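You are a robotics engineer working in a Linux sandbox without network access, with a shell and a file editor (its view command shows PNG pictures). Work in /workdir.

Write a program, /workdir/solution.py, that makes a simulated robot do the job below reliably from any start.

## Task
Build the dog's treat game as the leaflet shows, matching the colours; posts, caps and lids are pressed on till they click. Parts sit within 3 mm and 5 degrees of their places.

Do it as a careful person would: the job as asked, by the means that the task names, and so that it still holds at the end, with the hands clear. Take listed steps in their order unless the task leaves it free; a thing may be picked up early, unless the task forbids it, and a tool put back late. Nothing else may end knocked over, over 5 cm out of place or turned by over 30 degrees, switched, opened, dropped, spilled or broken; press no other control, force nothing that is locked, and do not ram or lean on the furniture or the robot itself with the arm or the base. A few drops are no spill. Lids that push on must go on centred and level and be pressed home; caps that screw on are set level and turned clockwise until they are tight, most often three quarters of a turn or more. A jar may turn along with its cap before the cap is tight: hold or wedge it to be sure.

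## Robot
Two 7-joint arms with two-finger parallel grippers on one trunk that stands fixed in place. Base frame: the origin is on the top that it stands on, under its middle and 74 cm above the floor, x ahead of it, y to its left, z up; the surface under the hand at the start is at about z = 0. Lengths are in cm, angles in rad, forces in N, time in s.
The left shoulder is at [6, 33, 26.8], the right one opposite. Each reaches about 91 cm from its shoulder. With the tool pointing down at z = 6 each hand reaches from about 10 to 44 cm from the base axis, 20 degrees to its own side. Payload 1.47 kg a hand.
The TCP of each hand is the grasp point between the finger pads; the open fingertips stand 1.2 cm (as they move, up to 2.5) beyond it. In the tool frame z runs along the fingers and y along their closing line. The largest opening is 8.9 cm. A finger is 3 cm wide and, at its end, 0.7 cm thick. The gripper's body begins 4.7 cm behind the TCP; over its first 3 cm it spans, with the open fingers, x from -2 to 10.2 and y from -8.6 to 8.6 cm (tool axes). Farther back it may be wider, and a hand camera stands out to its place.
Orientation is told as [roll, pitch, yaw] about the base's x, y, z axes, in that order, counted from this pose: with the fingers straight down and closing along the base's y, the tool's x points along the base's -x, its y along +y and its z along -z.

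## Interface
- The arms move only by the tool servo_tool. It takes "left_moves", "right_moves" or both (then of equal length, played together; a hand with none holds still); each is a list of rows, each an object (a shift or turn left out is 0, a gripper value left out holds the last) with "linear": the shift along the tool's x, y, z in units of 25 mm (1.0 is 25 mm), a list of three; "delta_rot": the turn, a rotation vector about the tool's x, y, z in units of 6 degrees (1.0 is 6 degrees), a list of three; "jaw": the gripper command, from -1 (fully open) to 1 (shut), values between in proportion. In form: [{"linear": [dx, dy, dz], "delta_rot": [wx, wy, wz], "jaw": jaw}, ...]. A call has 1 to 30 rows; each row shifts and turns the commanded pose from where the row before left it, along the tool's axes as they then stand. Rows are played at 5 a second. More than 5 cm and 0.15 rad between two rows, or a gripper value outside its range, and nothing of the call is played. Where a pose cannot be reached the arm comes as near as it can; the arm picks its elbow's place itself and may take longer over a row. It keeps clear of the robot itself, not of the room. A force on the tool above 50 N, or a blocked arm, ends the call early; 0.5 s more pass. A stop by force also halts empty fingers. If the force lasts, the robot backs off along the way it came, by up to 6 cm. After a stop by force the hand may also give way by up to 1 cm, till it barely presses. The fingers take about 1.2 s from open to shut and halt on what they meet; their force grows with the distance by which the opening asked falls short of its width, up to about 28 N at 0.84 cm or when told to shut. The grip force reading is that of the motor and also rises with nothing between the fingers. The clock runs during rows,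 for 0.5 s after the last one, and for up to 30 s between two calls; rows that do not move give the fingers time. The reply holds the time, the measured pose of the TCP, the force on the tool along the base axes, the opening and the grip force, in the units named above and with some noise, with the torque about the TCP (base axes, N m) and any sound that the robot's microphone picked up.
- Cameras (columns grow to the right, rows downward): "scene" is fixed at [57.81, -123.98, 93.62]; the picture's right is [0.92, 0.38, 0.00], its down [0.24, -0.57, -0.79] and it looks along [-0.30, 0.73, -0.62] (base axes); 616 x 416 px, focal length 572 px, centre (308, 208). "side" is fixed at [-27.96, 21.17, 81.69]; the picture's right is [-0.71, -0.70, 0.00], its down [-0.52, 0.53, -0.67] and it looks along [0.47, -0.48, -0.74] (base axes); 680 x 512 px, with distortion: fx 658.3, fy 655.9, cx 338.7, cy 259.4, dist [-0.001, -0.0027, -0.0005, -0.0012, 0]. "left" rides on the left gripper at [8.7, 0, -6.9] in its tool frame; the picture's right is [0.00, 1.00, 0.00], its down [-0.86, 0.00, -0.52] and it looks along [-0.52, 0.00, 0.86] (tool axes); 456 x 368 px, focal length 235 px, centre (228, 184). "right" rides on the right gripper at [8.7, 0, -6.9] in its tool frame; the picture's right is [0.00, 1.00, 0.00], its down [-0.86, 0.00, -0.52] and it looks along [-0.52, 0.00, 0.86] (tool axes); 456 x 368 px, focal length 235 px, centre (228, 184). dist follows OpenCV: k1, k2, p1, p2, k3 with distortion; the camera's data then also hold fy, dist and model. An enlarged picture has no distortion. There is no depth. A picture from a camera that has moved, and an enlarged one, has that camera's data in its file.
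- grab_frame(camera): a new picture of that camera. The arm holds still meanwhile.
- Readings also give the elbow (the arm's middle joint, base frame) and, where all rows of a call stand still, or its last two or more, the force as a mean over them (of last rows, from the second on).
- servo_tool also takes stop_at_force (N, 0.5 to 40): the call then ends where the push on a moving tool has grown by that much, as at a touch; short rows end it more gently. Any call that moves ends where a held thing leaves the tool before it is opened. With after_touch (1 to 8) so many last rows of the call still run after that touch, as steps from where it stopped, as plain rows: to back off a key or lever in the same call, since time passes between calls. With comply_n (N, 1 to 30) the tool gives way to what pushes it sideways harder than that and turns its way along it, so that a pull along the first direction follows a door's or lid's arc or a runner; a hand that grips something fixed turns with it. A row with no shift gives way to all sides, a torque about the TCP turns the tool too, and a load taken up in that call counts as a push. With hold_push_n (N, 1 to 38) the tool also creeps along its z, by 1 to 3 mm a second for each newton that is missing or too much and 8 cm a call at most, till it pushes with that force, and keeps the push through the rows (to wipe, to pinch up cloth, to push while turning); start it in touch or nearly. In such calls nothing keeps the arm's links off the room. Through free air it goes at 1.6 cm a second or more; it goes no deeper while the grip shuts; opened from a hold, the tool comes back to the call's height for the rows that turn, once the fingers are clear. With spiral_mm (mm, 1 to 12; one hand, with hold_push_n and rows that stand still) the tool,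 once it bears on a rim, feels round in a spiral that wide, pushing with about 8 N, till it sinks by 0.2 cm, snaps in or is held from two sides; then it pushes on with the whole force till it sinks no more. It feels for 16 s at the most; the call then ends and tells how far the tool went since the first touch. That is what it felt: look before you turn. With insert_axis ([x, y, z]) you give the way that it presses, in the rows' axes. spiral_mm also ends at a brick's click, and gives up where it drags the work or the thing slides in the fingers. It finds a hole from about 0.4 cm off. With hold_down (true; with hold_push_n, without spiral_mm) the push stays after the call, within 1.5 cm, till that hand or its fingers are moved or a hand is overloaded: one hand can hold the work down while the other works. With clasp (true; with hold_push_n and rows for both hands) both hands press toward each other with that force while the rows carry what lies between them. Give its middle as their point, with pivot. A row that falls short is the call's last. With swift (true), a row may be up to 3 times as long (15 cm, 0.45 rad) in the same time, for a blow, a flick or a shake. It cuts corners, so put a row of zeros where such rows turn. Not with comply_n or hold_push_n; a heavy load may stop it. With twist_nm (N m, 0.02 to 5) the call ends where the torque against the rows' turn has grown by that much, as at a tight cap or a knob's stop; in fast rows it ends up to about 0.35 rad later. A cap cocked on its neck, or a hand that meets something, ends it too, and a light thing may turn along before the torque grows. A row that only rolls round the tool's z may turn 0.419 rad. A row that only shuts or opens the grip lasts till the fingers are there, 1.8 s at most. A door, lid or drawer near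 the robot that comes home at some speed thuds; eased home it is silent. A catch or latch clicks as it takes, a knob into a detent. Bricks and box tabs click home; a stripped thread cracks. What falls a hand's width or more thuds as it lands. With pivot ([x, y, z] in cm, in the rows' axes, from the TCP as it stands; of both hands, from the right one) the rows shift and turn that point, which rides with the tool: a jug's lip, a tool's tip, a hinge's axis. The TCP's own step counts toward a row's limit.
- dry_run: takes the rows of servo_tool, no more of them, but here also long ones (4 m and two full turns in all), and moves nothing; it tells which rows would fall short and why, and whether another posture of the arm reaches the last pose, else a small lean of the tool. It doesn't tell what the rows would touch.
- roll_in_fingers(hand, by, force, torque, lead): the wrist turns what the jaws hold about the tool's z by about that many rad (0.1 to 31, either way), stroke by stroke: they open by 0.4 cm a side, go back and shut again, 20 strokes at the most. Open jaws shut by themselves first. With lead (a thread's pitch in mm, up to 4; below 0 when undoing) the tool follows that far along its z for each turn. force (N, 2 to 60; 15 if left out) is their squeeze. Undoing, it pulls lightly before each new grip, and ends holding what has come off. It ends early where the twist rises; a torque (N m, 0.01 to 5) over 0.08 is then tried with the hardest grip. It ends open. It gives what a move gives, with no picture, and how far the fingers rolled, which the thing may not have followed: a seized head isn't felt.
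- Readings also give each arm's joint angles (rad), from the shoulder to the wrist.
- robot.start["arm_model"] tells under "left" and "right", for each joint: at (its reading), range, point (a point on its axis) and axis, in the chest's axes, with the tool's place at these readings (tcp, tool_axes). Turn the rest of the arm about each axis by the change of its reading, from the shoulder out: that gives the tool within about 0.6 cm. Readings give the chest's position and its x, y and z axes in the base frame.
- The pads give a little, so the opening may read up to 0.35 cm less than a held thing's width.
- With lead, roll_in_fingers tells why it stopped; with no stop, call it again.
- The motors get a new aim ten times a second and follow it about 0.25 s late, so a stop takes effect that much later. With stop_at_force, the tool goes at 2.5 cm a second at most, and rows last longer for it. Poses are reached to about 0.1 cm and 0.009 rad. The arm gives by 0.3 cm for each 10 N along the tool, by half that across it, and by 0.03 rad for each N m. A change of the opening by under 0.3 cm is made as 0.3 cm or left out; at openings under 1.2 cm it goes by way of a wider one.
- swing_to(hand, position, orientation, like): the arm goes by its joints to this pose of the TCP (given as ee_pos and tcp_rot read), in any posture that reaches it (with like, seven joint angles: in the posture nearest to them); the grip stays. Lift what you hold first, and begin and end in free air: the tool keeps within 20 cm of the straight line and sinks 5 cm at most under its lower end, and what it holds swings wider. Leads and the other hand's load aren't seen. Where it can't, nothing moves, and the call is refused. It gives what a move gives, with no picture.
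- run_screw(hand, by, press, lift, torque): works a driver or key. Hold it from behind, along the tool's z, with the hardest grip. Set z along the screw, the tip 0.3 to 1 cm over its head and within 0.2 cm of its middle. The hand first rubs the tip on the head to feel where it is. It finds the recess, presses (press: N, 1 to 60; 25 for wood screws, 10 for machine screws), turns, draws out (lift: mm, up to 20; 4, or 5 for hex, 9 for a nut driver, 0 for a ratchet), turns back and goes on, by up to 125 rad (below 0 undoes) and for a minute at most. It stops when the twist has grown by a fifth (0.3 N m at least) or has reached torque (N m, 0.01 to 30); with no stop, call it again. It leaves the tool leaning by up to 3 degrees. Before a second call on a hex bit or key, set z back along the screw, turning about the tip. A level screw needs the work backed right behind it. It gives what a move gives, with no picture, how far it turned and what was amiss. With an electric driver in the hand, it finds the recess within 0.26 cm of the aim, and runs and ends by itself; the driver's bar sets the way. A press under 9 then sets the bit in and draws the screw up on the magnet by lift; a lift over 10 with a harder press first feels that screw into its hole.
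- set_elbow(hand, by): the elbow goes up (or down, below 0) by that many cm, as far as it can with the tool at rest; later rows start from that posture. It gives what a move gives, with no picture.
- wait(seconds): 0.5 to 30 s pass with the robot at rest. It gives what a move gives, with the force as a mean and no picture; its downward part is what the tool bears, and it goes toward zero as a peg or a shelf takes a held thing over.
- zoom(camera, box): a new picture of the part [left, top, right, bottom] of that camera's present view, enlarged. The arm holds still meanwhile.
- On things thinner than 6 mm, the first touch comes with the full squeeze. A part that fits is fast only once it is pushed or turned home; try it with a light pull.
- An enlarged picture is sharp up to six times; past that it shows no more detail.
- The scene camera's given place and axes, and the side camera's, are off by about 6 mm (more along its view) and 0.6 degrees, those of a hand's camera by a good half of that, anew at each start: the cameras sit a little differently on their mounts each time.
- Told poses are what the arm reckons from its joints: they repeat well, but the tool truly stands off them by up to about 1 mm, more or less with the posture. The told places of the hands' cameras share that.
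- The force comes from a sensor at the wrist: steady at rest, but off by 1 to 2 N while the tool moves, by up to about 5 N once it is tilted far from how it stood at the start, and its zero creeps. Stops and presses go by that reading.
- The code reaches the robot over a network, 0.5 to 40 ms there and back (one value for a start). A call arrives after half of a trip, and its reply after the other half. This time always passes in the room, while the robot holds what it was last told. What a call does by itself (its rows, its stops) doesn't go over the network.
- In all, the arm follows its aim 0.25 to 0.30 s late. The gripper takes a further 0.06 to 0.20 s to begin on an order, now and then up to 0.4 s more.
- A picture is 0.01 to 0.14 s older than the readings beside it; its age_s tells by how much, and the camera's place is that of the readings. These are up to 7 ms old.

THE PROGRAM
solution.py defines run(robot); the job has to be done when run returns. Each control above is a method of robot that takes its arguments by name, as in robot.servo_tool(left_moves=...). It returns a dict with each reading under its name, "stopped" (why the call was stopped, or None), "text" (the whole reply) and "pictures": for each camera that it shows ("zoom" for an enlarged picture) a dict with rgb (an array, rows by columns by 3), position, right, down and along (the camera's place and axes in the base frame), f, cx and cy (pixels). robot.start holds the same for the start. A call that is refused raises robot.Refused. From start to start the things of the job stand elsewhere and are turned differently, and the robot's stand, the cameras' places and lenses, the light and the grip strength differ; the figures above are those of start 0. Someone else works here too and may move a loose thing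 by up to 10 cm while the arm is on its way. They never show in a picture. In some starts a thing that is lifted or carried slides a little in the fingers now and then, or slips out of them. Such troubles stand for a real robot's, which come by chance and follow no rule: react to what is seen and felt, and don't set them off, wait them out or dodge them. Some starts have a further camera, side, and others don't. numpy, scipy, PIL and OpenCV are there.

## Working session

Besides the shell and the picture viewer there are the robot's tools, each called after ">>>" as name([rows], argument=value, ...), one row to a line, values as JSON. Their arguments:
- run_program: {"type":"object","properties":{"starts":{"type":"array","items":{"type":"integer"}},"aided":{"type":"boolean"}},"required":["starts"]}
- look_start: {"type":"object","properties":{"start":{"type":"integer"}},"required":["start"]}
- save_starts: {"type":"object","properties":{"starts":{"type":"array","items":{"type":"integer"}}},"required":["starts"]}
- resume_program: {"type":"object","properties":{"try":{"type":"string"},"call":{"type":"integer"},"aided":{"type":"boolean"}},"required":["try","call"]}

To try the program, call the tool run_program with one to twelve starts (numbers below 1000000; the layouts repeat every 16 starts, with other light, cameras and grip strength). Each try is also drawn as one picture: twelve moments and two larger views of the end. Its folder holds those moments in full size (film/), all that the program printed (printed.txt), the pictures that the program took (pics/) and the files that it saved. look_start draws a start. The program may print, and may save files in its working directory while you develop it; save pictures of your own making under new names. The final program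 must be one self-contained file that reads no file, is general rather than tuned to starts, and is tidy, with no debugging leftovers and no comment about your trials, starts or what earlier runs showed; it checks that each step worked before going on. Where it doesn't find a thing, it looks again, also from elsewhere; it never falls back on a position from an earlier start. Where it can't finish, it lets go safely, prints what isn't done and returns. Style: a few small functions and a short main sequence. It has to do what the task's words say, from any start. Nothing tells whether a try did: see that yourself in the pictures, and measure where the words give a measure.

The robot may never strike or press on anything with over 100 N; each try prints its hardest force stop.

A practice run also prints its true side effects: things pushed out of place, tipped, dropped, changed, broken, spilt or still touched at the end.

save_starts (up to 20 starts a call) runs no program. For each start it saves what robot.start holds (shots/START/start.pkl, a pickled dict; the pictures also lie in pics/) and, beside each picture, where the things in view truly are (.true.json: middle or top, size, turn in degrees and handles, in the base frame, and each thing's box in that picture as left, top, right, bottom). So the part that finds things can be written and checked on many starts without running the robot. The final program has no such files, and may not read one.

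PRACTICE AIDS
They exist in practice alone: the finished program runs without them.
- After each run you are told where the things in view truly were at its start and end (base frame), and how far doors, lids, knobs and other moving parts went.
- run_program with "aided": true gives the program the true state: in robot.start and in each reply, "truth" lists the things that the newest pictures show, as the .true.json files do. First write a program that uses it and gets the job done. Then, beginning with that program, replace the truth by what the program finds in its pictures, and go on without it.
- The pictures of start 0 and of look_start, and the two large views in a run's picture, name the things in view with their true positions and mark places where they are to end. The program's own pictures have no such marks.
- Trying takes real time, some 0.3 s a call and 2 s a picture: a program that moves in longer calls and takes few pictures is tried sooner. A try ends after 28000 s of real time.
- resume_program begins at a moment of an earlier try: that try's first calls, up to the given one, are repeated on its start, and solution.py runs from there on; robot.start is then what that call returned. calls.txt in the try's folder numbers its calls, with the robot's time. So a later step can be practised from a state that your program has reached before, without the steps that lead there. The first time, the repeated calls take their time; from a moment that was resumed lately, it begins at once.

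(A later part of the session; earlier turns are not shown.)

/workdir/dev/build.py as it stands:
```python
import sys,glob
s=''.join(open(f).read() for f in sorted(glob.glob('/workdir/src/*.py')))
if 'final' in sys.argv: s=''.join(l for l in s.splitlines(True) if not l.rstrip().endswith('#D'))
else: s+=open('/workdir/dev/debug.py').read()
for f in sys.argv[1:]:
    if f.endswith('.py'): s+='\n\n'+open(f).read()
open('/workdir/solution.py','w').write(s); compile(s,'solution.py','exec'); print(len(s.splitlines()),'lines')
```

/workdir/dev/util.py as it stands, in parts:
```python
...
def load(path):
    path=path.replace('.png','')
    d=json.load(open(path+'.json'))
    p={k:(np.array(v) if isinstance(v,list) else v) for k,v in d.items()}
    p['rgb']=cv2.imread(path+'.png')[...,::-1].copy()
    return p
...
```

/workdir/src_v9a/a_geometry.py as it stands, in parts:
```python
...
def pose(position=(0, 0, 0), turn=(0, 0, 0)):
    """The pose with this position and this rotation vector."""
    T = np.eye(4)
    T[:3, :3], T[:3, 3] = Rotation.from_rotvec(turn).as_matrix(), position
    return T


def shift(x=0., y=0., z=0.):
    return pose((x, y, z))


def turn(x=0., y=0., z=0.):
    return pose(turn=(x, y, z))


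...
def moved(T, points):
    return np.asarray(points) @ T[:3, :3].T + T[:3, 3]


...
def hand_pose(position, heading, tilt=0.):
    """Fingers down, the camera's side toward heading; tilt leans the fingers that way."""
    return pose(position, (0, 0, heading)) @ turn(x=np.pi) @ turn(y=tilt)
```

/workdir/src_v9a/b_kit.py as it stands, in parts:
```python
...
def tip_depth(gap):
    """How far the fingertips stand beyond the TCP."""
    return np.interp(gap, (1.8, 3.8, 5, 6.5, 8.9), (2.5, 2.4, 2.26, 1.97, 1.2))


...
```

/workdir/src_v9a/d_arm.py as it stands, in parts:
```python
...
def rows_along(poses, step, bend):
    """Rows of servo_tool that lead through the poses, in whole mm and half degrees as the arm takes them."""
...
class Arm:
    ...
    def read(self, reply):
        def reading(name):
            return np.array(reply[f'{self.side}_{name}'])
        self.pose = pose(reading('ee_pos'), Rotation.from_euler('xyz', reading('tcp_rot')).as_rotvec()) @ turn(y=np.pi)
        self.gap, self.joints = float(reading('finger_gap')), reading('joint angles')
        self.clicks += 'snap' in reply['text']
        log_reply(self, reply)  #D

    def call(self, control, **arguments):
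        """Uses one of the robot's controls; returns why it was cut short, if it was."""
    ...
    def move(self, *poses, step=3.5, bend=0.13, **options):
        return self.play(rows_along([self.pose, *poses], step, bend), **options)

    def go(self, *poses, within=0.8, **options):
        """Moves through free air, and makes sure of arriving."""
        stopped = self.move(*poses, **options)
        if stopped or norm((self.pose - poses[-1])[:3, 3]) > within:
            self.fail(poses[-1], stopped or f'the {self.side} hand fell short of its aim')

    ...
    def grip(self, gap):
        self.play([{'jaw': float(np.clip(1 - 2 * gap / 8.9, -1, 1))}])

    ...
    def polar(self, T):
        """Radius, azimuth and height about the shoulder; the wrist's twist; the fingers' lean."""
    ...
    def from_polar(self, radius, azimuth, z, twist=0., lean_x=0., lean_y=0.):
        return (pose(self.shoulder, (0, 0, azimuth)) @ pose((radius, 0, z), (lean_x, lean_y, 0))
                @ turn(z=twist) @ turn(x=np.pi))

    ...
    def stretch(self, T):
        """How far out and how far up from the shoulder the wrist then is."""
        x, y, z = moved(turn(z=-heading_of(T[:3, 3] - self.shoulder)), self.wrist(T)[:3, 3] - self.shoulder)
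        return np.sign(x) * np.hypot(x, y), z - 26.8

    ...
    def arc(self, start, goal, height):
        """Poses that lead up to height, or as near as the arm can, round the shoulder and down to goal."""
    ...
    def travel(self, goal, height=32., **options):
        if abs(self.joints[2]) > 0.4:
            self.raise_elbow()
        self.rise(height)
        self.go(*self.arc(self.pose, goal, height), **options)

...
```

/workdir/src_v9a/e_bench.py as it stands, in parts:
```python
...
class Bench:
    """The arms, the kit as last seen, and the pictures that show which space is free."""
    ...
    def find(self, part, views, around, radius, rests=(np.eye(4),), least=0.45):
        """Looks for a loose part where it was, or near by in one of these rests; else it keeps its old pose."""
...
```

```bash
cd /workdir; n=$(grep -n "===== green cup" runs/068_start151/log.txt | tail -2 | head -1 | cut -d: -f1); grep -n "TROUBLE\|^plan\|===== green" runs/068_start151/log.txt | tail -32 | head -24| cut -c1-200; grep -n "" runs/068_start151/calls.txt | sed -n '640,720p' | cut -c1-110
```

```text
278:plan green cup right -9.17 build [42.37 -0.64  5.8  -0.22 -0.    0.  ] [26.3   0.88  7.72  1.38 -0.   -0.  ]
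291:===== green cup
292:plan green cup right 3.94 build [31.06 -0.43  5.99 -0.17  0.05  0.3 ] [18.28  0.66  7.98  1.33 -0.29  0.07]
299:plan green cup right -6.05 build [30.87 -0.43  6.1  -0.2   0.06  0.29] [18.28  0.66  7.98  1.33 -0.29  0.07]
312:===== green cup
321:plan green cup right 100.58 build [22.22 -0.71  6.    0.27 -0.14  0.5 ] [12.63  0.17  8.05  1.3  -0.5   0.14]
326:plan green cup right 90.58 build [22.08 -0.71  6.16  0.12 -0.06  0.52] [12.63  0.17  8.05  1.3  -0.5   0.14]
330:TROUBLE 1 t=775.7 green cup it slipped out of the fingers
342:===== green cup
343:plan green cup right 18.00 stand [27.69 -0.75  3.03 -0.17  0.09  0.51] [49.   -0.66  3.16  1.3   1.01 -0.28]
348:plan green cup right 8.02 stand [27.35 -0.75  3.03 -0.19  0.1   0.51] [49.   -0.66  3.16  1.3   1.01 -0.28]
368:plan green cup right 4.64 stand [49.33 -0.64  5.83 -0.18 -0.01  0.  ] [49.   -0.66  5.8   1.3   0.   -0.  ]
373:plan green cup right 112.69 build [49.79 -0.65  6.16  1.17 -0.48  0.2 ] [12.63  0.07  8.01 -1.22  0.49  0.18]
378:plan green cup right 102.77 build [49.59 -0.65  6.16  1.42 -0.51  0.08] [12.63  0.07  8.01 -1.22  0.49  0.18]
384:TROUBLE 2 t=941.9 green cup stopped in row 3 (right hand): the force on the tool changed by as much as was asked; the commanded pose now lies on the row's line, as far along as the tool got
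398:===== green cup
399:plan green cup right 113.59 build [49.34 -0.67  6.16  1.23  0.42 -0.15] [12.6   0.08  8.01  1.91  0.43  0.15]
404:plan green cup right 103.59 build [49.32 -0.67  6.16  1.24  0.43 -0.15] [12.6   0.08  8.01  1.91  0.43  0.15]
410:TROUBLE 3 t=1029.7 green cup the right hand fell short of its aim
423:TROUBLE 4 t=1034.6 green cup the right hand fell short of its aim
436:TROUBLE 5 t=1039.5 green cup the right hand fell short of its aim
449:TROUBLE 6 t=1044.3 green cup the right hand fell short of its aim
462:TROUBLE 7 t=1049.2 green cup the right hand fell short of its aim
475:TROUBLE 8 t=1054.0 green cup the right hand fell short of its aim
640:640 1004.6 s grab_frame
641:641 1004.8 s zoom
642:642 1008.1 s dry_run
643:643 1008.9 s servo_tool
644:644 1009.6 s servo_tool
645:645 1012.2 s servo_tool
646:646 1013.4 s wait
647:647 1013.4 s grab_frame
648:648 1015.8 s servo_tool
649:649 1017.1 s servo_tool
650:650 1018.9 s servo_tool
651:651 1020.5 s servo_tool
652:652 1024.9 s servo_tool
653:653 1026.0 s wait
654:654 1026.0 s grab_frame
655:655 1026.2 s zoom
656:656 1026.5 s zoom
657:657 1028.8 s servo_tool
658:658 1029.7 s servo_tool
659:659 1031.8 s wait
660:660 1032.6 s servo_tool
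661:661 1033.3 s servo_tool
662:662 1033.4 s dry_run
663:663 1033.4 s dry_run
664:664 1033.5 s dry_run
665:665 1033.5 s dry_run
666:666 1033.5 s dry_run
667:667 1033.6 s dry_run
668:668 1033.6 s dry_run
669:669 1033.7 s dry_run
670:670 1033.7 s dry_run
671:671 1033.7 s dry_run
672:672 1033.8 s dry_run
673:673 1033.8 s dry_run
674:674 1034.6 s servo_tool
675:675 1036.7 s wait
676:676 1037.4 s servo_tool
677:677 1038.2 s servo_tool
678:678 1038.3 s dry_run
679:679 1038.3 s dry_run
680:680 1038.3 s dry_run
681:681 1038.4 s dry_run
682:682 1038.4 s dry_run
683:683 1038.5 s dry_run
684:684 1038.5 s dry_run
685:685 1038.5 s dry_run
686:686 1038.6 s dry_run
687:687 1038.6 s dry_run
688:688 1038.7 s dry_run
689:689 1038.7 s dry_run
690:690 1039.5 s servo_tool
691:691 1041.5 s wait
692:692 1042.3 s servo_tool
693:693 1043.1 s servo_tool
694:694 1043.1 s dry_run
695:695 1043.2 s dry_run
696:696 1043.2 s dry_run
697:697 1043.2 s dry_run
698:698 1043.3 s dry_run
699:699 1043.3 s dry_run
700:700 1043.3 s dry_run
701:701 1043.4 s dry_run
702:702 1043.4 s dry_run
703:703 1043.5 s dry_run
704:704 1043.5 s dry_run
705:705 1043.5 s dry_run
706:706 1044.3 s servo_tool
707:707 1046.4 s wait
708:708 1047.2 s servo_tool
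709:709 1047.9 s servo_tool
710:710 1048.0 s dry_run
711:711 1048.0 s dry_run
712:712 1048.0 s dry_run
713:713 1048.1 s dry_run
714:714 1048.1 s dry_run
715:715 1048.2 s dry_run
716:716 1048.2 s dry_run
717:717 1048.2 s dry_run
718:718 1048.3 s dry_run
719:719 1048.3 s dry_run
720:720 1048.4 s dry_run
```

```bash
cd /workdir; tail -n 130 runs/068_start151/moves.txt | head -75 | cut -c1-200
```

```text
t=799.5 right p=[20.59, -66.24, 36.01] F=[0.1, 0.4, -0.3] gap=0.0 q=[-0.489, -0.506, -0.564, 2.07, -0.14, 1.461, 0.171] el=[-4.51, -30.61, 54.6]  []
t=800.6 right p=[20.61, -66.23, 36.01] F=[0.1, 0.3, -0.3] gap=0.0 q=[-0.489, -0.506, -0.564, 2.068, -0.141, 1.461, 0.171] el=[-4.38, -30.6, 54.6]  []
t=801.9 right p=[20.59, -66.24, 36.02] F=[0.2, 0.3, -0.1] gap=0.0 q=[-0.668, -0.461, -0.438, 2.072, -0.065, 1.452, 0.096] el=[-2.31, -29.29, 55.21]  []
t=806.1 right p=[40.05, -45.51, 35.96] F=[-0.4, -0.1, 0.2] gap=0.0 q=[-0.305, -0.403, 0.033, 2.068, -0.124, 1.461, 0.093] el=[-0.29, -30.8, 55.79]  []
t=807.2 right p=[40.03, -45.54, 35.96] F=[-0.3, 0.0, 0.2] gap=0.0 q=[-0.305, -0.405, 0.033, 2.068, -0.124, 1.461, 0.093] el=[-0.29, -30.8, 55.79]  []
t=813.3 right p=[40.03, -45.54, 35.95] F=[-0.3, 0.0, 0.3] gap=7.05 q=[-0.305, -0.405, 0.033, 2.068, -0.124, 1.461, 0.093] el=[-0.29, -30.8, 55.79]  []
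t=817.1 right p=[28.84, -55.6, 10.93] F=[-0.6, -0.6, 0.1] gap=7.05 q=[-0.538, 0.108, -0.284, 2.269, 0.084, 1.285, 0.047] el=[12.3, -38.5, 55.4]  []
t=818.3 right p=[28.82, -55.58, 10.95] F=[-0.6, -0.7, 0.3] gap=7.05 q=[-0.538, 0.105, -0.284, 2.272, 0.084, 1.283, 0.049] el=[12.2, -38.4, 55.39]  []
t=820.4 right p=[28.82, -55.58, 10.95] F=[-0.5, -0.6, 0.2] gap=7.05 q=[-0.538, 0.105, -0.284, 2.272, 0.084, 1.283, 0.049] el=[12.2, -38.4, 55.39]  []
t=821.2 right p=[28.61, -55.46, 10.8] F=[-0.3, -0.6, 0.3] gap=7.05 q=[-0.541, 0.108, -0.288, 2.276, 0.089, 1.285, 0.056] el=[12.19, -38.5, 55.41]  []
t=823.8 right p=[27.04, -53.32, 6.5] F=[-0.5, -0.9, 0.4] gap=7.05 q=[-0.534, 0.129, -0.283, 2.403, 0.108, 1.138, 0.045] el=[12.79, -38.7, 55.2]  []
t=824.9 right p=[27.05, -53.34, 6.53] F=[-0.5, -0.8, 0.3] gap=7.05 q=[-0.534, 0.129, -0.283, 2.403, 0.108, 1.138, 0.045] el=[12.79, -38.7, 55.2]  []
t=827.5 right p=[25.92, -51.79, 3.03] F=[-0.4, -0.7, 0.2] gap=7.05 q=[-0.527, 0.176, -0.274, 2.482, 0.133, 1.016, 0.04] el=[13.99, -39.31, 54.78]  []
t=829.4 right p=[25.94, -51.78, 3.03] F=[-0.5, -0.7, 0.5] gap=4.92 q=[-0.525, 0.176, -0.274, 2.484, 0.133, 1.016, 0.04] el=[13.99, -39.31, 54.78]  []
t=831.2 right p=[25.93, -51.75, 5.97] F=[-0.4, -0.6, -0.2] gap=4.92 q=[-0.522, 0.091, -0.283, 2.475, 0.101, 1.103, 0.07] el=[11.89, -38.1, 55.5]  []
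t=832.8 right p=[25.87, -51.73, 21.09] F=[-0.4, -0.6, -0.2] gap=4.92 q=[-0.517, -0.206, -0.279, 2.29, 0.024, 1.569, 0.168] el=[4.42, -33.68, 56.51]  []
t=839.0 right p=[44.67, -63.11, 12.14] F=[2.7, 1.4, -1.4] gap=4.92 q=[-0.668, 0.419, -0.433, 2.1, 1.26, 1.37, -2.503] el=[17.4, -44.81, 51.62]  []
t=839.9 right p=[44.67, -63.07, 12.16] F=[2.6, 1.5, -1.1] gap=4.92 q=[-0.667, 0.417, -0.435, 2.101, 1.26, 1.37, -2.501] el=[17.4, -44.8, 51.7]  []
t=842.9 right p=[44.75, -63.1, 6.14] F=[2.6, 1.7, -1.1] gap=4.92 q=[-0.696, 0.567, -0.394, 2.07, 1.332, 1.351, -2.616] el=[19.9, -47.31, 48.89]  []
t=846.2 right p=[44.64, -63.08, 2.98] F=[2.3, 1.5, -1.3] gap=4.92 q=[-0.714, 0.648, -0.372, 2.046, 1.367, 1.342, -2.672] el=[21.1, -48.61, 47.2]  []
t=847.4 right p=[44.64, -63.08, 2.98] F=[2.3, 1.5, -1.0] gap=6.47 q=[-0.714, 0.648, -0.372, 2.046, 1.367, 1.342, -2.672] el=[21.1, -48.61, 47.2]  []
t=849.0 right p=[41.53, -65.3, 9.21] F=[2.3, 1.5, -0.8] gap=6.47 q=[-0.75, 0.508, -0.44, 2.061, 1.239, 1.419, -2.58] el=[18.0, -47.21, 50.11]  []
t=889.7 right p=[41.55, -65.34, 9.22] F=[2.4, 1.3, -0.9] gap=3.88 q=[-0.75, 0.51, -0.438, 2.059, 1.239, 1.419, -2.581] el=[18.0, -47.21, 50.11]  []
t=890.8 right p=[41.48, -65.37, 9.18] F=[2.4, 1.4, -1.0] gap=3.88 q=[-1.004, 0.471, -0.155, 2.068, 1.15, 1.312, -2.546] el=[15.0, -48.58, 50.5]  []
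t=892.8 right p=[41.59, -65.34, 31.99] F=[2.5, 1.5, -1.0] gap=3.88 q=[-0.986, 0.082, -0.201, 1.943, 1.012, 1.553, -2.093] el=[9.3, -39.92, 55.59]  []
t=897.8 right p=[45.71, -62.25, 14.92] F=[-0.2, 0.1, 0.4] gap=3.88 q=[-0.639, 0.173, 0.007, 2.066, -0.014, 0.909, 0.185] el=[14.19, -39.0, 54.79]  []
t=898.9 right p=[45.68, -62.23, 14.92] F=[-0.3, 0.1, 0.1] gap=3.88 q=[-0.639, 0.171, 0.007, 2.068, -0.012, 0.909, 0.185] el=[14.19, -39.0, 54.79]  []
t=904.8 right p=[45.68, -62.22, 14.92] F=[-0.2, 0.1, 0.1] gap=3.88 q=[-0.639, 0.171, 0.007, 2.068, -0.012, 0.909, 0.185] el=[14.19, -39.0, 54.79]  []
t=906.5 right p=[45.68, -62.21, 32.04] F=[-0.2, 0.0, 0.2] gap=3.88 q=[-0.623, 0.051, -0.009, 1.716, -0.009, 1.382, 0.18] el=[11.4, -37.01, 55.8]  []
t=911.7 right p=[49.49, -60.93, 13.95] F=[-1.0, -1.0, 0.4] gap=3.88 q=[-0.545, 0.499, 0.183, 1.646, -0.49, 1.388, -0.698] el=[22.4, -41.78, 50.09]  []
t=912.9 right p=[49.5, -60.94, 13.96] F=[-1.3, -1.0, 0.5] gap=3.88 q=[-0.546, 0.499, 0.185, 1.646, -0.489, 1.388, -0.698] el=[22.3, -41.8, 50.11]  []
t=919.1 right p=[49.5, -60.93, 13.96] F=[-1.3, -1.0, 0.4] gap=3.88 q=[-0.546, 0.499, 0.185, 1.646, -0.489, 1.388, -0.698] el=[22.3, -41.8, 50.11]  []
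t=920.0 right p=[48.58, -59.94, 13.9] F=[-1.1, -0.9, 0.4] gap=3.88 q=[-0.553, 0.377, 0.211, 1.845, -0.579, 1.236, -0.827] el=[19.8, -40.2, 52.21]  []
t=922.6 right p=[46.82, -61.66, 9.68] F=[-1.3, -0.7, 0.4] gap=3.88 q=[-0.581, 0.417, 0.182, 1.916, -0.62, 1.122, -0.817] el=[20.41, -41.32, 51.49]  []
t=923.7 right p=[46.84, -61.64, 9.7] F=[-1.3, -0.6, 0.4] gap=3.88 q=[-0.579, 0.415, 0.182, 1.916, -0.62, 1.122, -0.817] el=[20.41, -41.32, 51.49]  []
t=926.4 right p=[45.41, -63.19, 6.07] F=[-1.1, -0.9, 0.5] gap=3.88 q=[-0.637, 0.471, 0.192, 1.953, -0.679, 1.042, -0.778] el=[21.0, -42.8, 50.59]  []
t=927.7 right p=[45.48, -63.13, 6.06] F=[-1.1, -0.9, 0.4] gap=1.85 q=[-0.637, 0.471, 0.192, 1.951, -0.677, 1.042, -0.777] el=[21.0, -42.8, 50.59]  []
t=929.5 right p=[45.48, -63.15, 9.19] F=[-1.2, -0.8, 0.0] gap=1.85 q=[-0.639, 0.412, 0.201, 1.944, -0.644, 1.096, -0.822] el=[19.81, -42.02, 51.61]  []
t=931.1 right p=[45.41, -63.19, 23.74] F=[-1.1, -0.9, -0.1] gap=1.85 q=[-0.627, 0.218, 0.213, 1.785, -0.532, 1.393, -1.018] el=[15.81, -38.78, 54.29]  []
t=936.7 right p=[18.72, -32.11, 19.83] F=[-0.2, -0.4, -0.1] gap=1.85 q=[-0.737, -0.986, 0.155, 2.852, 0.368, 1.745, 0.445] el=[-9.41, -17.91, 47.3]  []
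t=937.9 right p=[18.73, -32.11, 19.86] F=[-0.1, -0.4, -0.2] gap=1.85 q=[-0.737, -0.986, 0.155, 2.85, 0.368, 1.745, 0.445] el=[-9.41, -17.91, 47.3]  []
t=940.6 right p=[18.49, -32.71, 11.2] F=[0.0, -0.3, -0.2] gap=1.85 q=[-0.768, -0.803, 0.126, 3.047, 0.417, 1.422, 0.244] el=[-6.1, -20.39, 50.9]  []
t=941.9 right p=[18.55, -32.77, 10.35] F=[-0.2, -0.1, -0.2] gap=1.85 q=[-0.761, -0.773, 0.129, 3.06, 0.426, 1.379, 0.234] el=[-5.7, -21.0, 51.4] stopped in row 3 (right hand): the force on the tool ch
t=944.0 right p=[18.55, -32.76, 10.35] F=[0.0, -0.4, 0.0] gap=1.85 q=[-0.759, -0.773, 0.129, 3.06, 0.426, 1.379, 0.234] el=[-5.7, -21.0, 51.4]  []
t=944.7 right p=[18.55, -32.76, 10.35] F=[0.0, -0.5, 0.0] gap=1.85 q=[-0.759, -0.773, 0.129, 3.06, 0.426, 1.379, 0.234] el=[-5.7, -21.0, 51.4]  []
t=946.5 right p=[18.6, -32.83, 31.0] F=[0.0, -0.4, -0.4] gap=1.85 q=[-0.78, -0.932, 0.03, 2.539, 0.349, 2.033, 0.429] el=[-8.39, -18.5, 48.49]  []
t=947.4 right p=[18.61, -32.84, 30.96] F=[0.1, -0.3, -0.5] gap=1.85 q=[-0.78, -0.932, 0.03, 2.541, 0.351, 2.033, 0.429] el=[-8.39, -18.5, 48.49]  []
t=954.2 right p=[45.74, -62.78, 15.27] F=[-1.2, -0.7, 0.5] gap=1.85 q=[-0.553, 0.328, 0.15, 1.887, -0.613, 1.243, -0.857] el=[18.6, -39.89, 52.9]  []
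t=955.1 right p=[45.7, -62.75, 15.24] F=[-1.4, -0.9, 0.4] gap=1.85 q=[-0.553, 0.328, 0.15, 1.888, -0.611, 1.243, -0.857] el=[18.6, -39.89, 52.9]  []
t=958.1 right p=[45.69, -62.89, 9.13] F=[-1.1, -0.9, 0.4] gap=1.85 q=[-0.588, 0.431, 0.176, 1.927, -0.679, 1.133, -0.773] el=[20.61, -41.59, 51.29]  []
t=961.4 right p=[45.72, -62.8, 6.14] F=[-1.1, -0.7, 1.0] gap=1.85 q=[-0.579, 0.487, 0.162, 1.934, -0.705, 1.082, -0.73] el=[21.81, -42.31, 50.3] stopped in row 13 (right hand): the force on the tool c
t=962.6 right p=[45.72, -62.8, 6.13] F=[-1.2, -0.7, 0.6] gap=3.45 q=[-0.579, 0.487, 0.162, 1.934, -0.705, 1.082, -0.73] el=[21.81, -42.31, 50.3]  []
t=964.2 right p=[47.41, -60.94, 13.97] F=[-1.3, -0.9, 0.4] gap=3.45 q=[-0.543, 0.379, 0.195, 1.854, -0.621, 1.262, -0.815] el=[19.9, -40.19, 52.09]  []
t=965.6 right p=[47.42, -60.95, 13.97] F=[-1.3, -1.0, 0.4] gap=0.0 q=[-0.543, 0.379, 0.194, 1.852, -0.623, 1.262, -0.815] el=[19.9, -40.19, 52.09]  []
t=967.6 right p=[47.47, -61.1, 35.93] F=[-1.3, -0.7, 0.1] gap=0.0 q=[-0.494, 0.25, 0.188, 1.417, -0.559, 1.751, -1.093] el=[17.19, -37.9, 53.92]  []
t=971.8 right p=[36.77, -17.0, 36.07] F=[-0.1, -0.2, 0.1] gap=0.0 q=[-0.166, -0.473, 0.483, 2.042, 0.206, 1.564, -0.22] el=[-2.71, -29.1, 55.01]  []
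t=972.9 right p=[36.8, -17.02, 36.08] F=[-0.2, -0.2, 0.2] gap=0.0 q=[-0.166, -0.471, 0.483, 2.042, 0.206, 1.564, -0.22] el=[-2.6, -29.11, 54.99]  []
t=974.4 right p=[36.78, -17.05, 36.03] F=[-0.1, 0.0, 0.0] gap=0.0 q=[0.086, -0.429, 0.3, 2.049, 0.119, 1.543, -0.122] el=[-1.69, -32.09, 55.49]  []
t=978.5 right p=[40.01, -59.64, 36.12] F=[0.5, 0.8, -0.4] gap=0.0 q=[-0.445, -0.482, -0.173, 2.251, -0.131, 0.962, 0.098] el=[-2.5, -29.99, 55.21]  []
t=979.7 right p=[40.04, -59.6, 36.12] F=[0.5, 0.8, -0.4] gap=0.0 q=[-0.445, -0.482, -0.173, 2.25, -0.131, 0.962, 0.098] el=[-2.5, -29.99, 55.21]  []
t=983.7 right p=[29.22, -69.47, 35.96] F=[0.7, 1.0, -0.6] gap=0.0 q=[-0.557, -0.525, -0.449, 2.26, -0.014, 0.942, 0.012] el=[-4.2, -29.31, 54.51]  []
t=984.8 right p=[29.23, -69.46, 35.95] F=[0.7, 1.0, -0.6] gap=0.0 q=[-0.557, -0.525, -0.449, 2.26, -0.016, 0.942, 0.012] el=[-4.2, -29.31, 54.51]  []
t=986.2 right p=[29.26, -69.45, 35.94] F=[0.8, 0.8, -0.5] gap=0.0 q=[-0.805, -0.48, -0.253, 2.258, 0.14, 0.951, -0.108] el=[-1.22, -27.39, 55.1]  []
t=990.4 right p=[47.14, -46.25, 35.96] F=[0.5, 0.6, -0.6] gap=0.0 q=[-0.574, -0.487, 0.298, 2.255, -0.091, 0.955, 0.068] el=[-0.9, -26.71, 55.01]  []
t=991.5 right p=[47.14, -46.28, 35.95] F=[0.4, 0.7, -0.6] gap=0.0 q=[-0.574, -0.487, 0.298, 2.255, -0.091, 0.955, 0.068] el=[-0.91, -26.7, 55.11]  []
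t=999.8 right p=[47.14, -46.28, 35.95] F=[0.4, 0.7, -0.6] gap=3.88 q=[-0.576, -0.483, 0.302, 2.25, -0.098, 0.96, 0.072] el=[-0.8, -26.69, 55.08]  []
t=1003.4 right p=[41.36, -65.63, 14.18] F=[1.0, 1.0, -0.8] gap=3.88 q=[-0.545, 0.147, -0.379, 2.18, 0.667, 0.902, -1.922] el=[12.8, -39.41, 55.1]  []
t=1004.5 right p=[41.35, -65.62, 14.16] F=[1.0, 1.0, -0.9] gap=3.88 q=[-0.545, 0.147, -0.379, 2.182, 0.667, 0.901, -1.92] el=[12.8, -39.41, 55.1]  []
t=1008.9 right p=[41.35, -65.62, 14.16] F=[1.1, 1.1, -1.0] gap=3.88 q=[-0.545, 0.147, -0.379, 2.182, 0.667, 0.901, -1.92] el=[12.8, -39.41, 55.1]  []
t=1009.6 right p=[41.39, -65.72, 14.26] F=[1.0, 1.0, -1.0] gap=3.88 q=[-0.546, 0.15, -0.38, 2.175, 0.663, 0.908, -1.927] el=[12.8, -39.42, 55.0]  []
t=1012.2 right p=[43.27, -64.58, 9.75] F=[1.1, 0.9, -0.6] gap=3.88 q=[-0.532, 0.25, -0.333, 2.189, 0.771, 0.81, -1.991] el=[15.49, -40.6, 54.01]  []
t=1013.4 right p=[43.25, -64.58, 9.74] F=[1.1, 0.8, -0.6] gap=3.88 q=[-0.532, 0.25, -0.333, 2.19, 0.771, 0.81, -1.991] el=[15.49, -40.6, 54.01]  []
t=1015.8 right p=[44.72, -63.66, 6.13] F=[0.9, 0.9, -0.8] gap=3.88 q=[-0.529, 0.339, -0.288, 2.182, 0.864, 0.74, -2.049] el=[17.78, -41.6, 52.78]  []
t=1017.1 right p=[44.73, -63.66, 6.14] F=[1.2, 0.9, -0.6] gap=1.85 q=[-0.529, 0.339, -0.288, 2.182, 0.864, 0.74, -2.049] el=[17.78, -41.6, 52.78]  []
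t=1018.9 right p=[44.71, -63.59, 9.17] F=[1.1, 0.9, -1.3] gap=1.85 q=[-0.515, 0.267, -0.311, 2.183, 0.791, 0.784, -1.976] el=[16.21, -40.6, 53.69]  []
```

```bash
cd /workdir; tail -n 55 runs/068_start151/moves.txt | head -9 | cut -c1-200; cat > dev/x23.py <<'EOF'
def run(robot):
    b=Bench(robot); a=b.arms[1]
    out=open('map.txt','w')
    def P(*x): print(*x,file=out)
    def dry(poses):
        rows=rows_along([a.pose,*poses],100,3)
        t=robot.dry_run(right_moves=rows)['text']
        return 'OK' if 'every row is in reach' in t else t[t.find('(row'):][:90]
    P('start',a.joints,a.polar(a.pose),a.stretch(a.pose))
    az=a.polar(a.pose)[1]
    for L in (0.5,3):
        for d in product((-1,0,1),repeat=3):
            if any(d):
                w=moved(turn(z=az),d)/norm(d)*L
                r=dry([shift(*w)@a.pose])
                if r=='OK': P(L,d,r)
    for d in np.vstack([np.eye(3),-np.eye(3)]):
        w=moved(turn(z=az),d)*0.1
        P('turn',d,dry([pose(a.pose[:3,3],w)@shift(*-a.pose[:3,3])@a.pose]))
    for by in (3,-3,-10,30):
        r=robot.set_elbow(hand='right',by=by); a.read(r)
        P('elbow',by,a.joints,r['text'][:150].replace('\n',' '),dry([shift(z=5)@a.pose]))
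EOF
python3 dev/build.py dev/x23.py
```

```text
t=1020.5 right p=[44.63, -63.6, 23.87] F=[1.2, 1.0, -1.1] gap=1.85 q=[-0.496, 0.016, -0.358, 2.056, 0.527, 1.061, -1.679] el=[9.9, -37.19, 56.01]  []
t=1024.9 right p=[18.64, -31.93, 19.83] F=[-0.2, -0.4, -0.3] gap=1.85 q=[-0.25, -1.087, -0.195, 2.892, 0.159, 1.637, -2.318] el=[-17.09, -28.19, 44.99]  []
t=1026.0 right p=[18.64, -31.92, 19.85] F=[-0.1, -0.4, -0.3] gap=1.85 q=[-0.25, -1.087, -0.195, 2.892, 0.159, 1.639, -2.318] el=[-17.09, -28.19, 44.99]  []
t=1028.8 right p=[18.22, -31.94, 11.32] F=[-0.1, -0.1, -0.3] gap=1.85 q=[-0.351, -1.173, -0.202, 3.163, 0.134, 1.403, -2.452] el=[-17.91, -25.4, 42.9]  []
t=1029.7 right p=[18.28, -31.93, 11.21] F=[0.0, -0.1, -0.5] gap=1.85 q=[-0.415, -1.154, -0.112, 3.161, 0.208, 1.407, -2.515] el=[-16.8, -23.59, 43.39]  []
t=1031.8 right p=[18.28, -31.93, 11.22] F=[0.1, -0.1, -0.5] gap=1.85 q=[-0.414, -1.155, -0.112, 3.161, 0.208, 1.407, -2.515] el=[-16.8, -23.59, 43.39]  []
t=1032.6 right p=[18.28, -31.93, 11.22] F=[-0.1, -0.2, -0.5] gap=1.85 q=[-0.414, -1.155, -0.112, 3.161, 0.208, 1.407, -2.515] el=[-16.8, -23.59, 43.39]  []
t=1033.3 right p=[18.28, -31.93, 11.21] F=[0.0, -0.2, -0.4] gap=1.85 q=[-0.414, -1.155, -0.112, 3.161, 0.208, 1.407, -2.515] el=[-16.8, -23.59, 43.39]  []
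t=1034.6 right p=[18.28, -31.93, 11.22] F=[0.1, -0.1, -0.4] gap=1.85 q=[-0.414, -1.155, -0.112, 3.161, 0.208, 1.407, -2.515] el=[-16.8, -23.59, 43.39]  []
1581 lines
```

>>> resume_program(try="068_start151", call=659, aided=true)

```text
start 151: the program ran to its end; ended at 1040 s after 66 calls; force stops 0; side effects: none; picture: runs/071_start151/film.png
truly, at the start (base frame, cm): treat game board middle [24.6, -23.3, 1.4], turned -103.0 degrees; green cup middle [33.8, -45.8, 2.3], turned 106.0 degrees; green cup middle [22.3, -47.2, 2.3], turned 97.0 degrees; green cup middle [39.9, -58.5, 2.3], turned 108.0 degrees; treat tube middle [14.1, -49.5, 5.0], turned -105.0 degrees; treat tube middle [21.9, -62.7, 5.0], turned -78.0 degrees; red post middle [12.3, 11.4, 6.0], turned -73.0 degrees; red post cap middle [23.7, 15.0, 1.0], turned -122.0 degrees; yellow post middle [11.7, 2.5, 6.0], turned -120.0 degrees; yellow post cap middle [41.4, -5.9, 1.0], turned -70.0 degrees; blue post middle [21.4, -2.9, 6.0], turned -90.0 degrees; blue post cap middle [29.1, -0.6, 1.0], turned -88.0 degrees; orange lid middle [43.2, 2.1, 0.8], turned 85.0 degrees; orange lid middle [33.4, 10.6, 0.8], turned 118.0 degrees; leaflet middle [59.7, -24.2, 13.3], turned -93.0 degrees
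truly, at the end (base frame, cm): treat game board middle [24.7, -23.2, 1.4], turned -103.0 degrees; green cup middle [20.5, -22.1, 4.2], turned -105.0 degrees; green cup middle [41.1, -36.8, 1.8], turned 70.0 degrees; green cup middle [22.8, -12.7, 4.2], turned -74.0 degrees; treat tube middle [27.5, -28.8, 9.1], turned 77.0 degrees; treat tube middle [29.8, -19.4, 9.1], turned 77.0 degrees; red post middle [30.9, -14.8, 6.9], turned -103.0 degrees; red post cap middle [30.9, -14.8, 12.7], turned -103.0 degrees; yellow post middle [28.6, -24.1, 6.9], turned 77.0 degrees; yellow post cap middle [28.6, -24.1, 12.7], turned -14.0 degrees; blue post middle [26.4, -33.5, 6.9], turned -103.0 degrees; blue post cap middle [26.4, -33.5, 12.8], turned -103.0 degrees; orange lid middle [27.5, -28.8, 13.8], turned 131.0 degrees; orange lid middle [29.8, -19.4, 13.8], turned 141.0 degrees; leaflet middle [59.7, -24.2, 13.3], turned -93.0 degrees
```

```bash
cd /workdir; cat runs/071_start151/map.txt
```

```text
start [ 0.05 -1.47 -0.79  3.16 -0.41  1.52 -1.97] [12.15  0.08 11.69  1.92  0.39  0.04] (np.float64(8.82140922014322), np.float64(9.579736905443976))
0.5 (-1, -1, -1) OK
0.5 (-1, -1, 0) OK
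0.5 (-1, -1, 1) OK
0.5 (-1, 0, -1) OK
0.5 (-1, 0, 0) OK
0.5 (-1, 0, 1) OK
0.5 (-1, 1, -1) OK
0.5 (-1, 1, 0) OK
0.5 (-1, 1, 1) OK
0.5 (0, -1, -1) OK
0.5 (0, -1, 0) OK
0.5 (0, -1, 1) OK
0.5 (0, 0, -1) OK
0.5 (0, 0, 1) OK
0.5 (0, 1, -1) OK
0.5 (0, 1, 0) OK
0.5 (0, 1, 1) OK
0.5 (1, -1, -1) OK
0.5 (1, -1, 0) OK
0.5 (1, -1, 1) OK
0.5 (1, 0, -1) OK
0.5 (1, 0, 0) OK
0.5 (1, 0, 1) OK
0.5 (1, 1, -1) OK
0.5 (1, 1, 0) OK
0.5 (1, 1, 1) OK
3 (0, -1, -1) OK
3 (0, -1, 0) OK
3 (0, -1, 1) OK
3 (0, 0, 1) OK
3 (0, 1, 0) OK
3 (0, 1, 1) OK
3 (1, -1, -1) OK
3 (1, -1, 0) OK
3 (1, -1, 1) OK
3 (1, 0, -1) OK
3 (1, 0, 0) OK
3 (1, 0, 1) OK
3 (1, 1, -1) OK
3 (1, 1, 0) OK
3 (1, 1, 1) OK
turn [1. 0. 0.] OK
turn [0. 1. 0.] OK
turn [0. 0. 1.] OK
turn [-1. -0. -0.] OK
turn [-0. -1. -0.] (row 1: the arm would meet the robot's body; short by 0.0 cm and 0.052 rad; no clear postu
turn [-0. -0. -1.] OK
elbow 3 [ 0.04 -1.46 -0.78  3.16 -0.39  1.51 -1.98] time_s: 1036.2 left_ee_pos: [33.18, 39.99, 44.99] left_tcp_rot: [0.005, 0.007, -2.897] left_force: [0.5, -0.2, 0.3] left_moment: [0.01, 0.08, 0.01] le OK
elbow -3 [ 0.13 -1.55 -0.9   3.15 -0.51  1.57 -1.87] time_s: 1037.2 left_ee_pos: [33.19, 40.0, 44.99] left_tcp_rot: [0.005, 0.007, -2.897] left_force: [0.5, -0.3, 0.2] left_moment: [0.03, 0.08, 0.01] lef OK
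elbow -10 [ 0.36 -1.87 -1.14  3.1  -0.75  1.81 -1.57] time_s: 1038.4 left_ee_pos: [33.18, 40.0, 44.99] left_tcp_rot: [0.005, 0.007, -2.897] left_force: [0.7, -0.2, 0.3] left_moment: [0.02, 0.09, 0.01] lef OK
elbow 30 [ 0.05 -1.47 -0.78  3.16 -0.4   1.52 -1.98] time_s: 1039.6 left_ee_pos: [33.18, 40.0, 44.99] left_tcp_rot: [0.005, 0.009, -2.897] left_force: [0.8, -0.1, 0.0] left_moment: [0.01, 0.12, 0.02] lef OK
```

```bash
cd /workdir; cat > dev/x23.py <<'EOF'
def run(robot):
    b=Bench(robot); a=b.arms[1]
    out=open('map.txt','w')
    def P(*x): print(*x,file=out,flush=True)
    def dry(poses):
        rows=rows_along([a.pose,*poses],100,3)
        t=robot.dry_run(right_moves=rows)['text']
        return 'OK' if 'every row is in reach' in t else t[t.find('(row'):][:90]
    def hold(at,tw,tilt):
        tips=(1.2*np.sin(tilt),0,3.3+1.4*abs(np.sin(tilt)))
        return pose(at,(0,0,a.polar(pose(at))[1]+tw))@hand_pose(tips,0,tilt)@shift(z=-tip_depth(1.86))
    a.grip(1.85)
    G=a.from_polar(49.3,-0.67,23.8,1.24,0.43,-0.15)
    a.travel(G); P(a.joints)
    R=a.from_polar(12.6,0.08,8.01,1.91,0.43,0.15)
    a.go(*a.arc(a.pose,shift(z=11.8)@R,23.8)); P(a.joints)
    s=a.move(shift(z=4.8)@R,shift(-0.3,0,3.2)@R@turn(y=-0.0),step=2,stop_at_force=5); P(s,a.joints,a.pose[:3,3])
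    az=a.polar(a.pose)[1]
    for k in range(6):
        s=a.move(shift(-0.3,0,-0.3)@a.pose,step=0.5,stop_at_force=4); r=dry([shift(z=15)@a.pose]); P(s,a.joints,a.pose[:3,3],r)
        if r!='OK' or s: break
    for L in (1.5,):
        for d in product((-1,0,1),repeat=3):
            if any(d):
                w=moved(turn(z=az),d)/norm(d)*L
                r=dry([shift(*w)@a.pose])
                if r=='OK': P(L,d,r)
    for by in (3,-3,-6,30):
        r=robot.set_elbow(hand='right',by=by); a.read(r)
        P('elbow',by,a.joints,dry([shift(z=15)@a.pose]))
EOF
python3 dev/build.py dev/x23.py
```

```text
1589 lines
```

>>> resume_program(try="068_start151", call=497, aided=true)

```text
start 151: the program ran to its end; ended at 774 s after 51 calls; force stops 0; side effects: none; picture: runs/072_start151/film.png
truly, at the start (base frame, cm): treat game board middle [24.6, -23.3, 1.4], turned -103.0 degrees; green cup middle [33.8, -45.8, 2.3], turned 106.0 degrees; green cup middle [22.3, -47.2, 2.3], turned 97.0 degrees; green cup middle [39.9, -58.5, 2.3], turned 108.0 degrees; treat tube middle [14.1, -49.5, 5.0], turned -105.0 degrees; treat tube middle [21.9, -62.7, 5.0], turned -78.0 degrees; red post middle [12.3, 11.4, 6.0], turned -73.0 degrees; red post cap middle [23.7, 15.0, 1.0], turned -122.0 degrees; yellow post middle [11.7, 2.5, 6.0], turned -120.0 degrees; yellow post cap middle [41.4, -5.9, 1.0], turned -70.0 degrees; blue post middle [21.4, -2.9, 6.0], turned -90.0 degrees; blue post cap middle [29.1, -0.6, 1.0], turned -88.0 degrees; orange lid middle [43.2, 2.1, 0.8], turned 85.0 degrees; orange lid middle [33.4, 10.6, 0.8], turned 118.0 degrees; leaflet middle [59.7, -24.2, 13.3], turned -93.0 degrees
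truly, at the end (base frame, cm): treat game board middle [24.7, -23.2, 1.4], turned -103.0 degrees; green cup middle [20.5, -22.1, 4.2], turned -105.0 degrees; green cup middle [22.3, -47.2, 2.3], turned 97.0 degrees; green cup middle [22.8, -12.7, 4.2], turned -74.0 degrees; treat tube middle [27.5, -28.8, 9.1], turned 77.0 degrees; treat tube middle [29.8, -19.4, 9.1], turned 77.0 degrees; red post middle [30.9, -14.8, 6.9], turned -103.0 degrees; red post cap middle [30.9, -14.8, 12.7], turned -103.0 degrees; yellow post middle [28.6, -24.1, 6.9], turned 77.0 degrees; yellow post cap middle [28.6, -24.1, 12.7], turned -14.0 degrees; blue post middle [26.4, -33.5, 6.9], turned -103.0 degrees; blue post cap middle [26.4, -33.5, 12.8], turned -103.0 degrees; orange lid middle [27.5, -28.8, 13.8], turned 131.0 degrees; orange lid middle [29.8, -19.4, 13.8], turned 141.0 degrees; leaflet middle [59.7, -24.2, 13.3], turned -93.0 degrees
```

```bash
cd /workdir; cat runs/072_start151/map.txt
```

```text
[ 0.81 -0.16 -1.59  2.08  0.35  0.99 -1.56]
[ 0.25 -1.28 -0.61  2.89 -0.14  1.63 -1.88]
None [ 0.14 -1.21 -0.78  3.1  -0.34  1.41 -1.99] [ 18.27 -32.    11.25]
None [ 0.12 -1.23 -0.78  3.11 -0.35  1.42 -1.99] [ 17.98 -31.97  10.96] OK
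None [ 0.11 -1.23 -0.78  3.11 -0.35  1.42 -2.  ] [ 17.88 -32.01  10.97] OK
None [ 0.11 -1.23 -0.78  3.11 -0.35  1.42 -2.  ] [ 17.88 -32.    10.96] OK
None [ 0.11 -1.23 -0.78  3.11 -0.35  1.42 -2.  ] [ 17.89 -32.    10.97] OK
None [ 0.11 -1.23 -0.78  3.11 -0.35  1.42 -2.  ] [ 17.89 -32.    10.97] OK
None [ 0.11 -1.23 -0.78  3.11 -0.35  1.42 -2.  ] [ 17.89 -32.    10.97] OK
1.5 (0, -1, -1) OK
1.5 (0, -1, 0) OK
1.5 (0, -1, 1) OK
1.5 (0, 0, 1) OK
1.5 (1, -1, -1) OK
1.5 (1, -1, 0) OK
1.5 (1, -1, 1) OK
1.5 (1, 0, -1) OK
1.5 (1, 0, 0) OK
1.5 (1, 0, 1) OK
1.5 (1, 1, -1) OK
1.5 (1, 1, 0) OK
1.5 (1, 1, 1) OK
elbow 3 [ 0.02 -1.15 -0.64  3.12 -0.23  1.38 -2.11] OK
elbow -3 [ 0.12 -1.23 -0.79  3.11 -0.36  1.42 -1.99] OK
elbow -6 [ 0.28 -1.41 -1.    3.09 -0.56  1.53 -1.79] OK
elbow 30 [-0.34 -1.02 -0.17  3.12  0.16  1.37 -2.45] OK
```

```bash
cd /workdir; python3 - <<'EOF'
import pickle,glob
s=pickle.load(open('shots/7/start.pkl','rb'))
m=s['arm_model']['right']
print(type(m), m if not isinstance(m,dict) else {k:v for k,v in m.items()})
print(s['chest position'], s['chest axes'])
EOF
```

```text
<class 'dict'> {'at': [0.9622, -0.51993, -0.81943, 2.29738, -0.3934, 1.24302, -2.79253], 'range': [[-3.05433, 3.05433], [-2.02458, 2.05949], [-3.05433, 3.05433], [-0.05236, 3.15905], [-3.05433, 3.05433], [-1.65806, 3.10669], [-3.05433, 3.05433]], 'point': [[6.0, -33.0, 0.0], [6.0, -33.0, 0.0], [-2.32, -44.94, 25.43], [2.6, -44.59, 27.21], [36.27, -35.58, 22.92], [36.27, -35.58, 22.92], [43.4, -32.99, 13.21]], 'axis': [[0.0, 0.0, 1.0], [-0.8204, 0.5718, 0.0], [-0.2841, -0.4076, 0.8678], [-0.1974, 0.9106, 0.3631], [0.89, 0.3218, -0.3231], [-0.3399, 0.9405, 0.0003], [-0.0012, -0.0001, -1.0]], 'slides': [False, False, False, False, False, False, False], 'tcp': [43.39, -32.99, -1.77], 'tool_axes':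 [[-1.0, 0.0022, 0.0012], [0.0022, 1.0, -0.0001], [-0.0012, -0.0001, -1.0]]}
[-0.01, 0.01, 26.79] [[1.0, 0.0, 0.0], [0.0, 1.0, 0.0], [0.0, 0.0, 1.0]]
```

```bash
cd /workdir; cat > dev/x23.py <<'EOF'
MODEL={'at': [0.9622, -0.51993, -0.81943, 2.29738, -0.3934, 1.24302, -2.79253], 'point': [[6.0, -33.0, 0.0], [6.0, -33.0, 0.0], [-2.32, -44.94, 25.43], [2.6, -44.59, 27.21], [36.27, -35.58, 22.92], [36.27, -35.58, 22.92], [43.4, -32.99, 13.21]], 'axis': [[0.0, 0.0, 1.0], [-0.8204, 0.5718, 0.0], [-0.2841, -0.4076, 0.8678], [-0.1974, 0.9106, 0.3631], [0.89, 0.3218, -0.3231], [-0.3399, 0.9405, 0.0003], [-0.0012, -0.0001, -1.0]], 'tcp': [43.39, -32.99, -1.77], 'tool_axes': [[-1.0, 0.0022, 0.0012], [0.0022, 1.0, -0.0001], [-0.0012, -0.0001, -1.0]]}
def fk(q):
    T=shift(z=26.8)
    for p,ax,a0,a in zip(MODEL['point'],MODEL['axis'],MODEL['at'],q):
        T=T@pose(p,np.array(ax)/norm(ax)*(a-a0))@shift(*-np.array(p))
    return T@pose(MODEL['tcp'],Rotation.from_matrix(np.array(MODEL['tool_axes']).T).as_rotvec())
def run(robot):
    b=Bench(robot); a=b.arms[1]
    out=open('map.txt','w')
    def P(*x): print(*x,file=out,flush=True)
    def dry(poses):
        rows=rows_along([a.pose,*poses],100,3)
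        t=robot.dry_run(right_moves=rows)['text']
        return 'OK' if 'every row is in reach' in t else t[t.find('(row'):][:90]
    a.grip(1.85)
    q0=[-0.25, -1.087, -0.195, 2.892, 0.159, 1.637, -2.318]
    H=fk(q0); P(H[:3,3], a.polar(H))
    a.travel(shift(z=12)@H); P(a.joints)
    T=shift(z=6)@H
    a.call('swing_to',hand='right',position=T[:3,3].tolist(),orientation=Rotation.from_matrix((T@turn(y=-np.pi))[:3,:3]).as_euler('xyz').tolist(),like=q0); P(a.joints)
    a.go(H); P(a.joints)
    for q in ([-0.351, -1.173, -0.202, 3.163, 0.134, 1.403, -2.452],[-0.415, -1.154, -0.112, 3.161, 0.208, 1.407, -2.515]):
        G=fk(q); P(G[:3,3],a.polar(G),a.stretch(G))
        s=a.move(shift(z=2)@G,G,step=2,stop_at_force=8); P(s,a.joints,a.pose[:3,3],dry([shift(z=15)@a.pose]))
    az=a.polar(a.pose)[1]
    for k in range(6):
        r=dry([shift(z=15)@a.pose])
        if r!='OK': break
        s=a.move(shift(-0.3,0,-0.3)@a.pose,step=0.5,stop_at_force=4);  P(s,a.joints,a.pose[:3,3],r)
    for L in (1.5,):
        for d in product((-1,0,1),repeat=3):
            if any(d):
                w=moved(turn(z=az),d)/norm(d)*L
                r=dry([shift(*w)@a.pose])
                if r=='OK': P(L,d,r)
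    for by in (3,-3,-6,30):
        r=robot.set_elbow(hand='right',by=by); a.read(r)
        P('elbow',by,a.joints,dry([shift(z=15)@a.pose]))
EOF
python3 dev/build.py dev/x23.py
```

```text
1597 lines
```

>>> resume_program(try="068_start151", call=497, aided=true)

```text
start 151: the program ran to its end; ended at 766 s after 44 calls; force stops 0; side effects: none; picture: runs/073_start151/film.png
truly, at the start (base frame, cm): treat game board middle [24.6, -23.3, 1.4], turned -103.0 degrees; green cup middle [33.8, -45.8, 2.3], turned 106.0 degrees; green cup middle [22.3, -47.2, 2.3], turned 97.0 degrees; green cup middle [39.9, -58.5, 2.3], turned 108.0 degrees; treat tube middle [14.1, -49.5, 5.0], turned -105.0 degrees; treat tube middle [21.9, -62.7, 5.0], turned -78.0 degrees; red post middle [12.3, 11.4, 6.0], turned -73.0 degrees; red post cap middle [23.7, 15.0, 1.0], turned -122.0 degrees; yellow post middle [11.7, 2.5, 6.0], turned -120.0 degrees; yellow post cap middle [41.4, -5.9, 1.0], turned -70.0 degrees; blue post middle [21.4, -2.9, 6.0], turned -90.0 degrees; blue post cap middle [29.1, -0.6, 1.0], turned -88.0 degrees; orange lid middle [43.2, 2.1, 0.8], turned 85.0 degrees; orange lid middle [33.4, 10.6, 0.8], turned 118.0 degrees; leaflet middle [59.7, -24.2, 13.3], turned -93.0 degrees
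truly, at the end (base frame, cm): treat game board middle [24.7, -23.2, 1.4], turned -103.0 degrees; green cup middle [20.5, -22.1, 4.2], turned -105.0 degrees; green cup middle [22.3, -47.2, 2.3], turned 97.0 degrees; green cup middle [22.8, -12.7, 4.2], turned -74.0 degrees; treat tube middle [27.5, -28.8, 9.1], turned 77.0 degrees; treat tube middle [29.8, -19.4, 9.1], turned 77.0 degrees; red post middle [30.9, -14.8, 6.9], turned -103.0 degrees; red post cap middle [30.9, -14.8, 12.7], turned -103.0 degrees; yellow post middle [28.6, -24.1, 6.9], turned 77.0 degrees; yellow post cap middle [28.6, -24.1, 12.7], turned -14.0 degrees; blue post middle [26.4, -33.5, 6.9], turned -103.0 degrees; blue post cap middle [26.4, -33.5, 12.8], turned -103.0 degrees; orange lid middle [27.5, -28.8, 13.8], turned 131.0 degrees; orange lid middle [29.8, -19.4, 13.8], turned 141.0 degrees; leaflet middle [59.7, -24.2, 13.3], turned -93.0 degrees
```

```bash
cd /workdir; cat runs/073_start151/map.txt
```

```text
[ 18.68 -31.94  19.86] [12.72  0.08 19.86  1.91  0.43  0.15]
[ 0.71 -1.38 -0.55  2.54 -0.1   1.87 -1.46]
[-0.12 -1.1  -0.25  2.72  0.14  1.77 -2.19]
[-0.14 -1.11 -0.29  2.89  0.1   1.62 -2.23]
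[ 18.2  -31.94  11.29] [12.25  0.09 11.29  1.92  0.4   0.07] (np.float64(9.668290582297267), np.float64(9.188318368098788))
None [-0.23 -1.23 -0.35  3.13  0.02  1.46 -2.33] [ 18.15 -31.96  12.92] OK
[ 18.25 -31.94  11.2 ] [12.3   0.09 11.2   1.92  0.4   0.07] (np.float64(9.734384504589777), np.float64(9.089006350749148))
None [-0.04 -1.28 -0.62  3.16 -0.23  1.4  -2.13] [ 18.33 -31.89  11.14] (row 1: the arm would meet the robot's body; short by 7.4 cm and 0.0 rad; another posture 
1.5 (0, -1, -1) OK
1.5 (0, -1, 0) OK
1.5 (0, -1, 1) OK
1.5 (0, 0, -1) OK
1.5 (0, 0, 1) OK
1.5 (1, -1, -1) OK
1.5 (1, -1, 0) OK
1.5 (1, -1, 1) OK
1.5 (1, 0, -1) OK
1.5 (1, 0, 0) OK
1.5 (1, 0, 1) OK
1.5 (1, 1, -1) OK
1.5 (1, 1, 0) OK
1.5 (1, 1, 1) OK
elbow 3 [-0.04 -1.28 -0.62  3.16 -0.23  1.4  -2.13] (row 1: the arm would meet the robot's body; short by 7.4 cm and 0.0 rad; another posture 
elbow -3 [-0.04 -1.28 -0.63  3.16 -0.24  1.41 -2.12] (row 1: the arm would meet the robot's body; short by 6.4 cm and 0.0 rad; another posture 
elbow -6 [-0.04 -1.28 -0.63  3.16 -0.24  1.41 -2.12] (row 1: the arm would meet the robot's body; short by 6.4 cm and 0.0 rad; another posture 
elbow 30 [-0.04 -1.28 -0.63  3.16 -0.24  1.41 -2.12] (row 1: the arm would meet the robot's body; short by 6.4 cm and 0.0 rad; another posture 
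```

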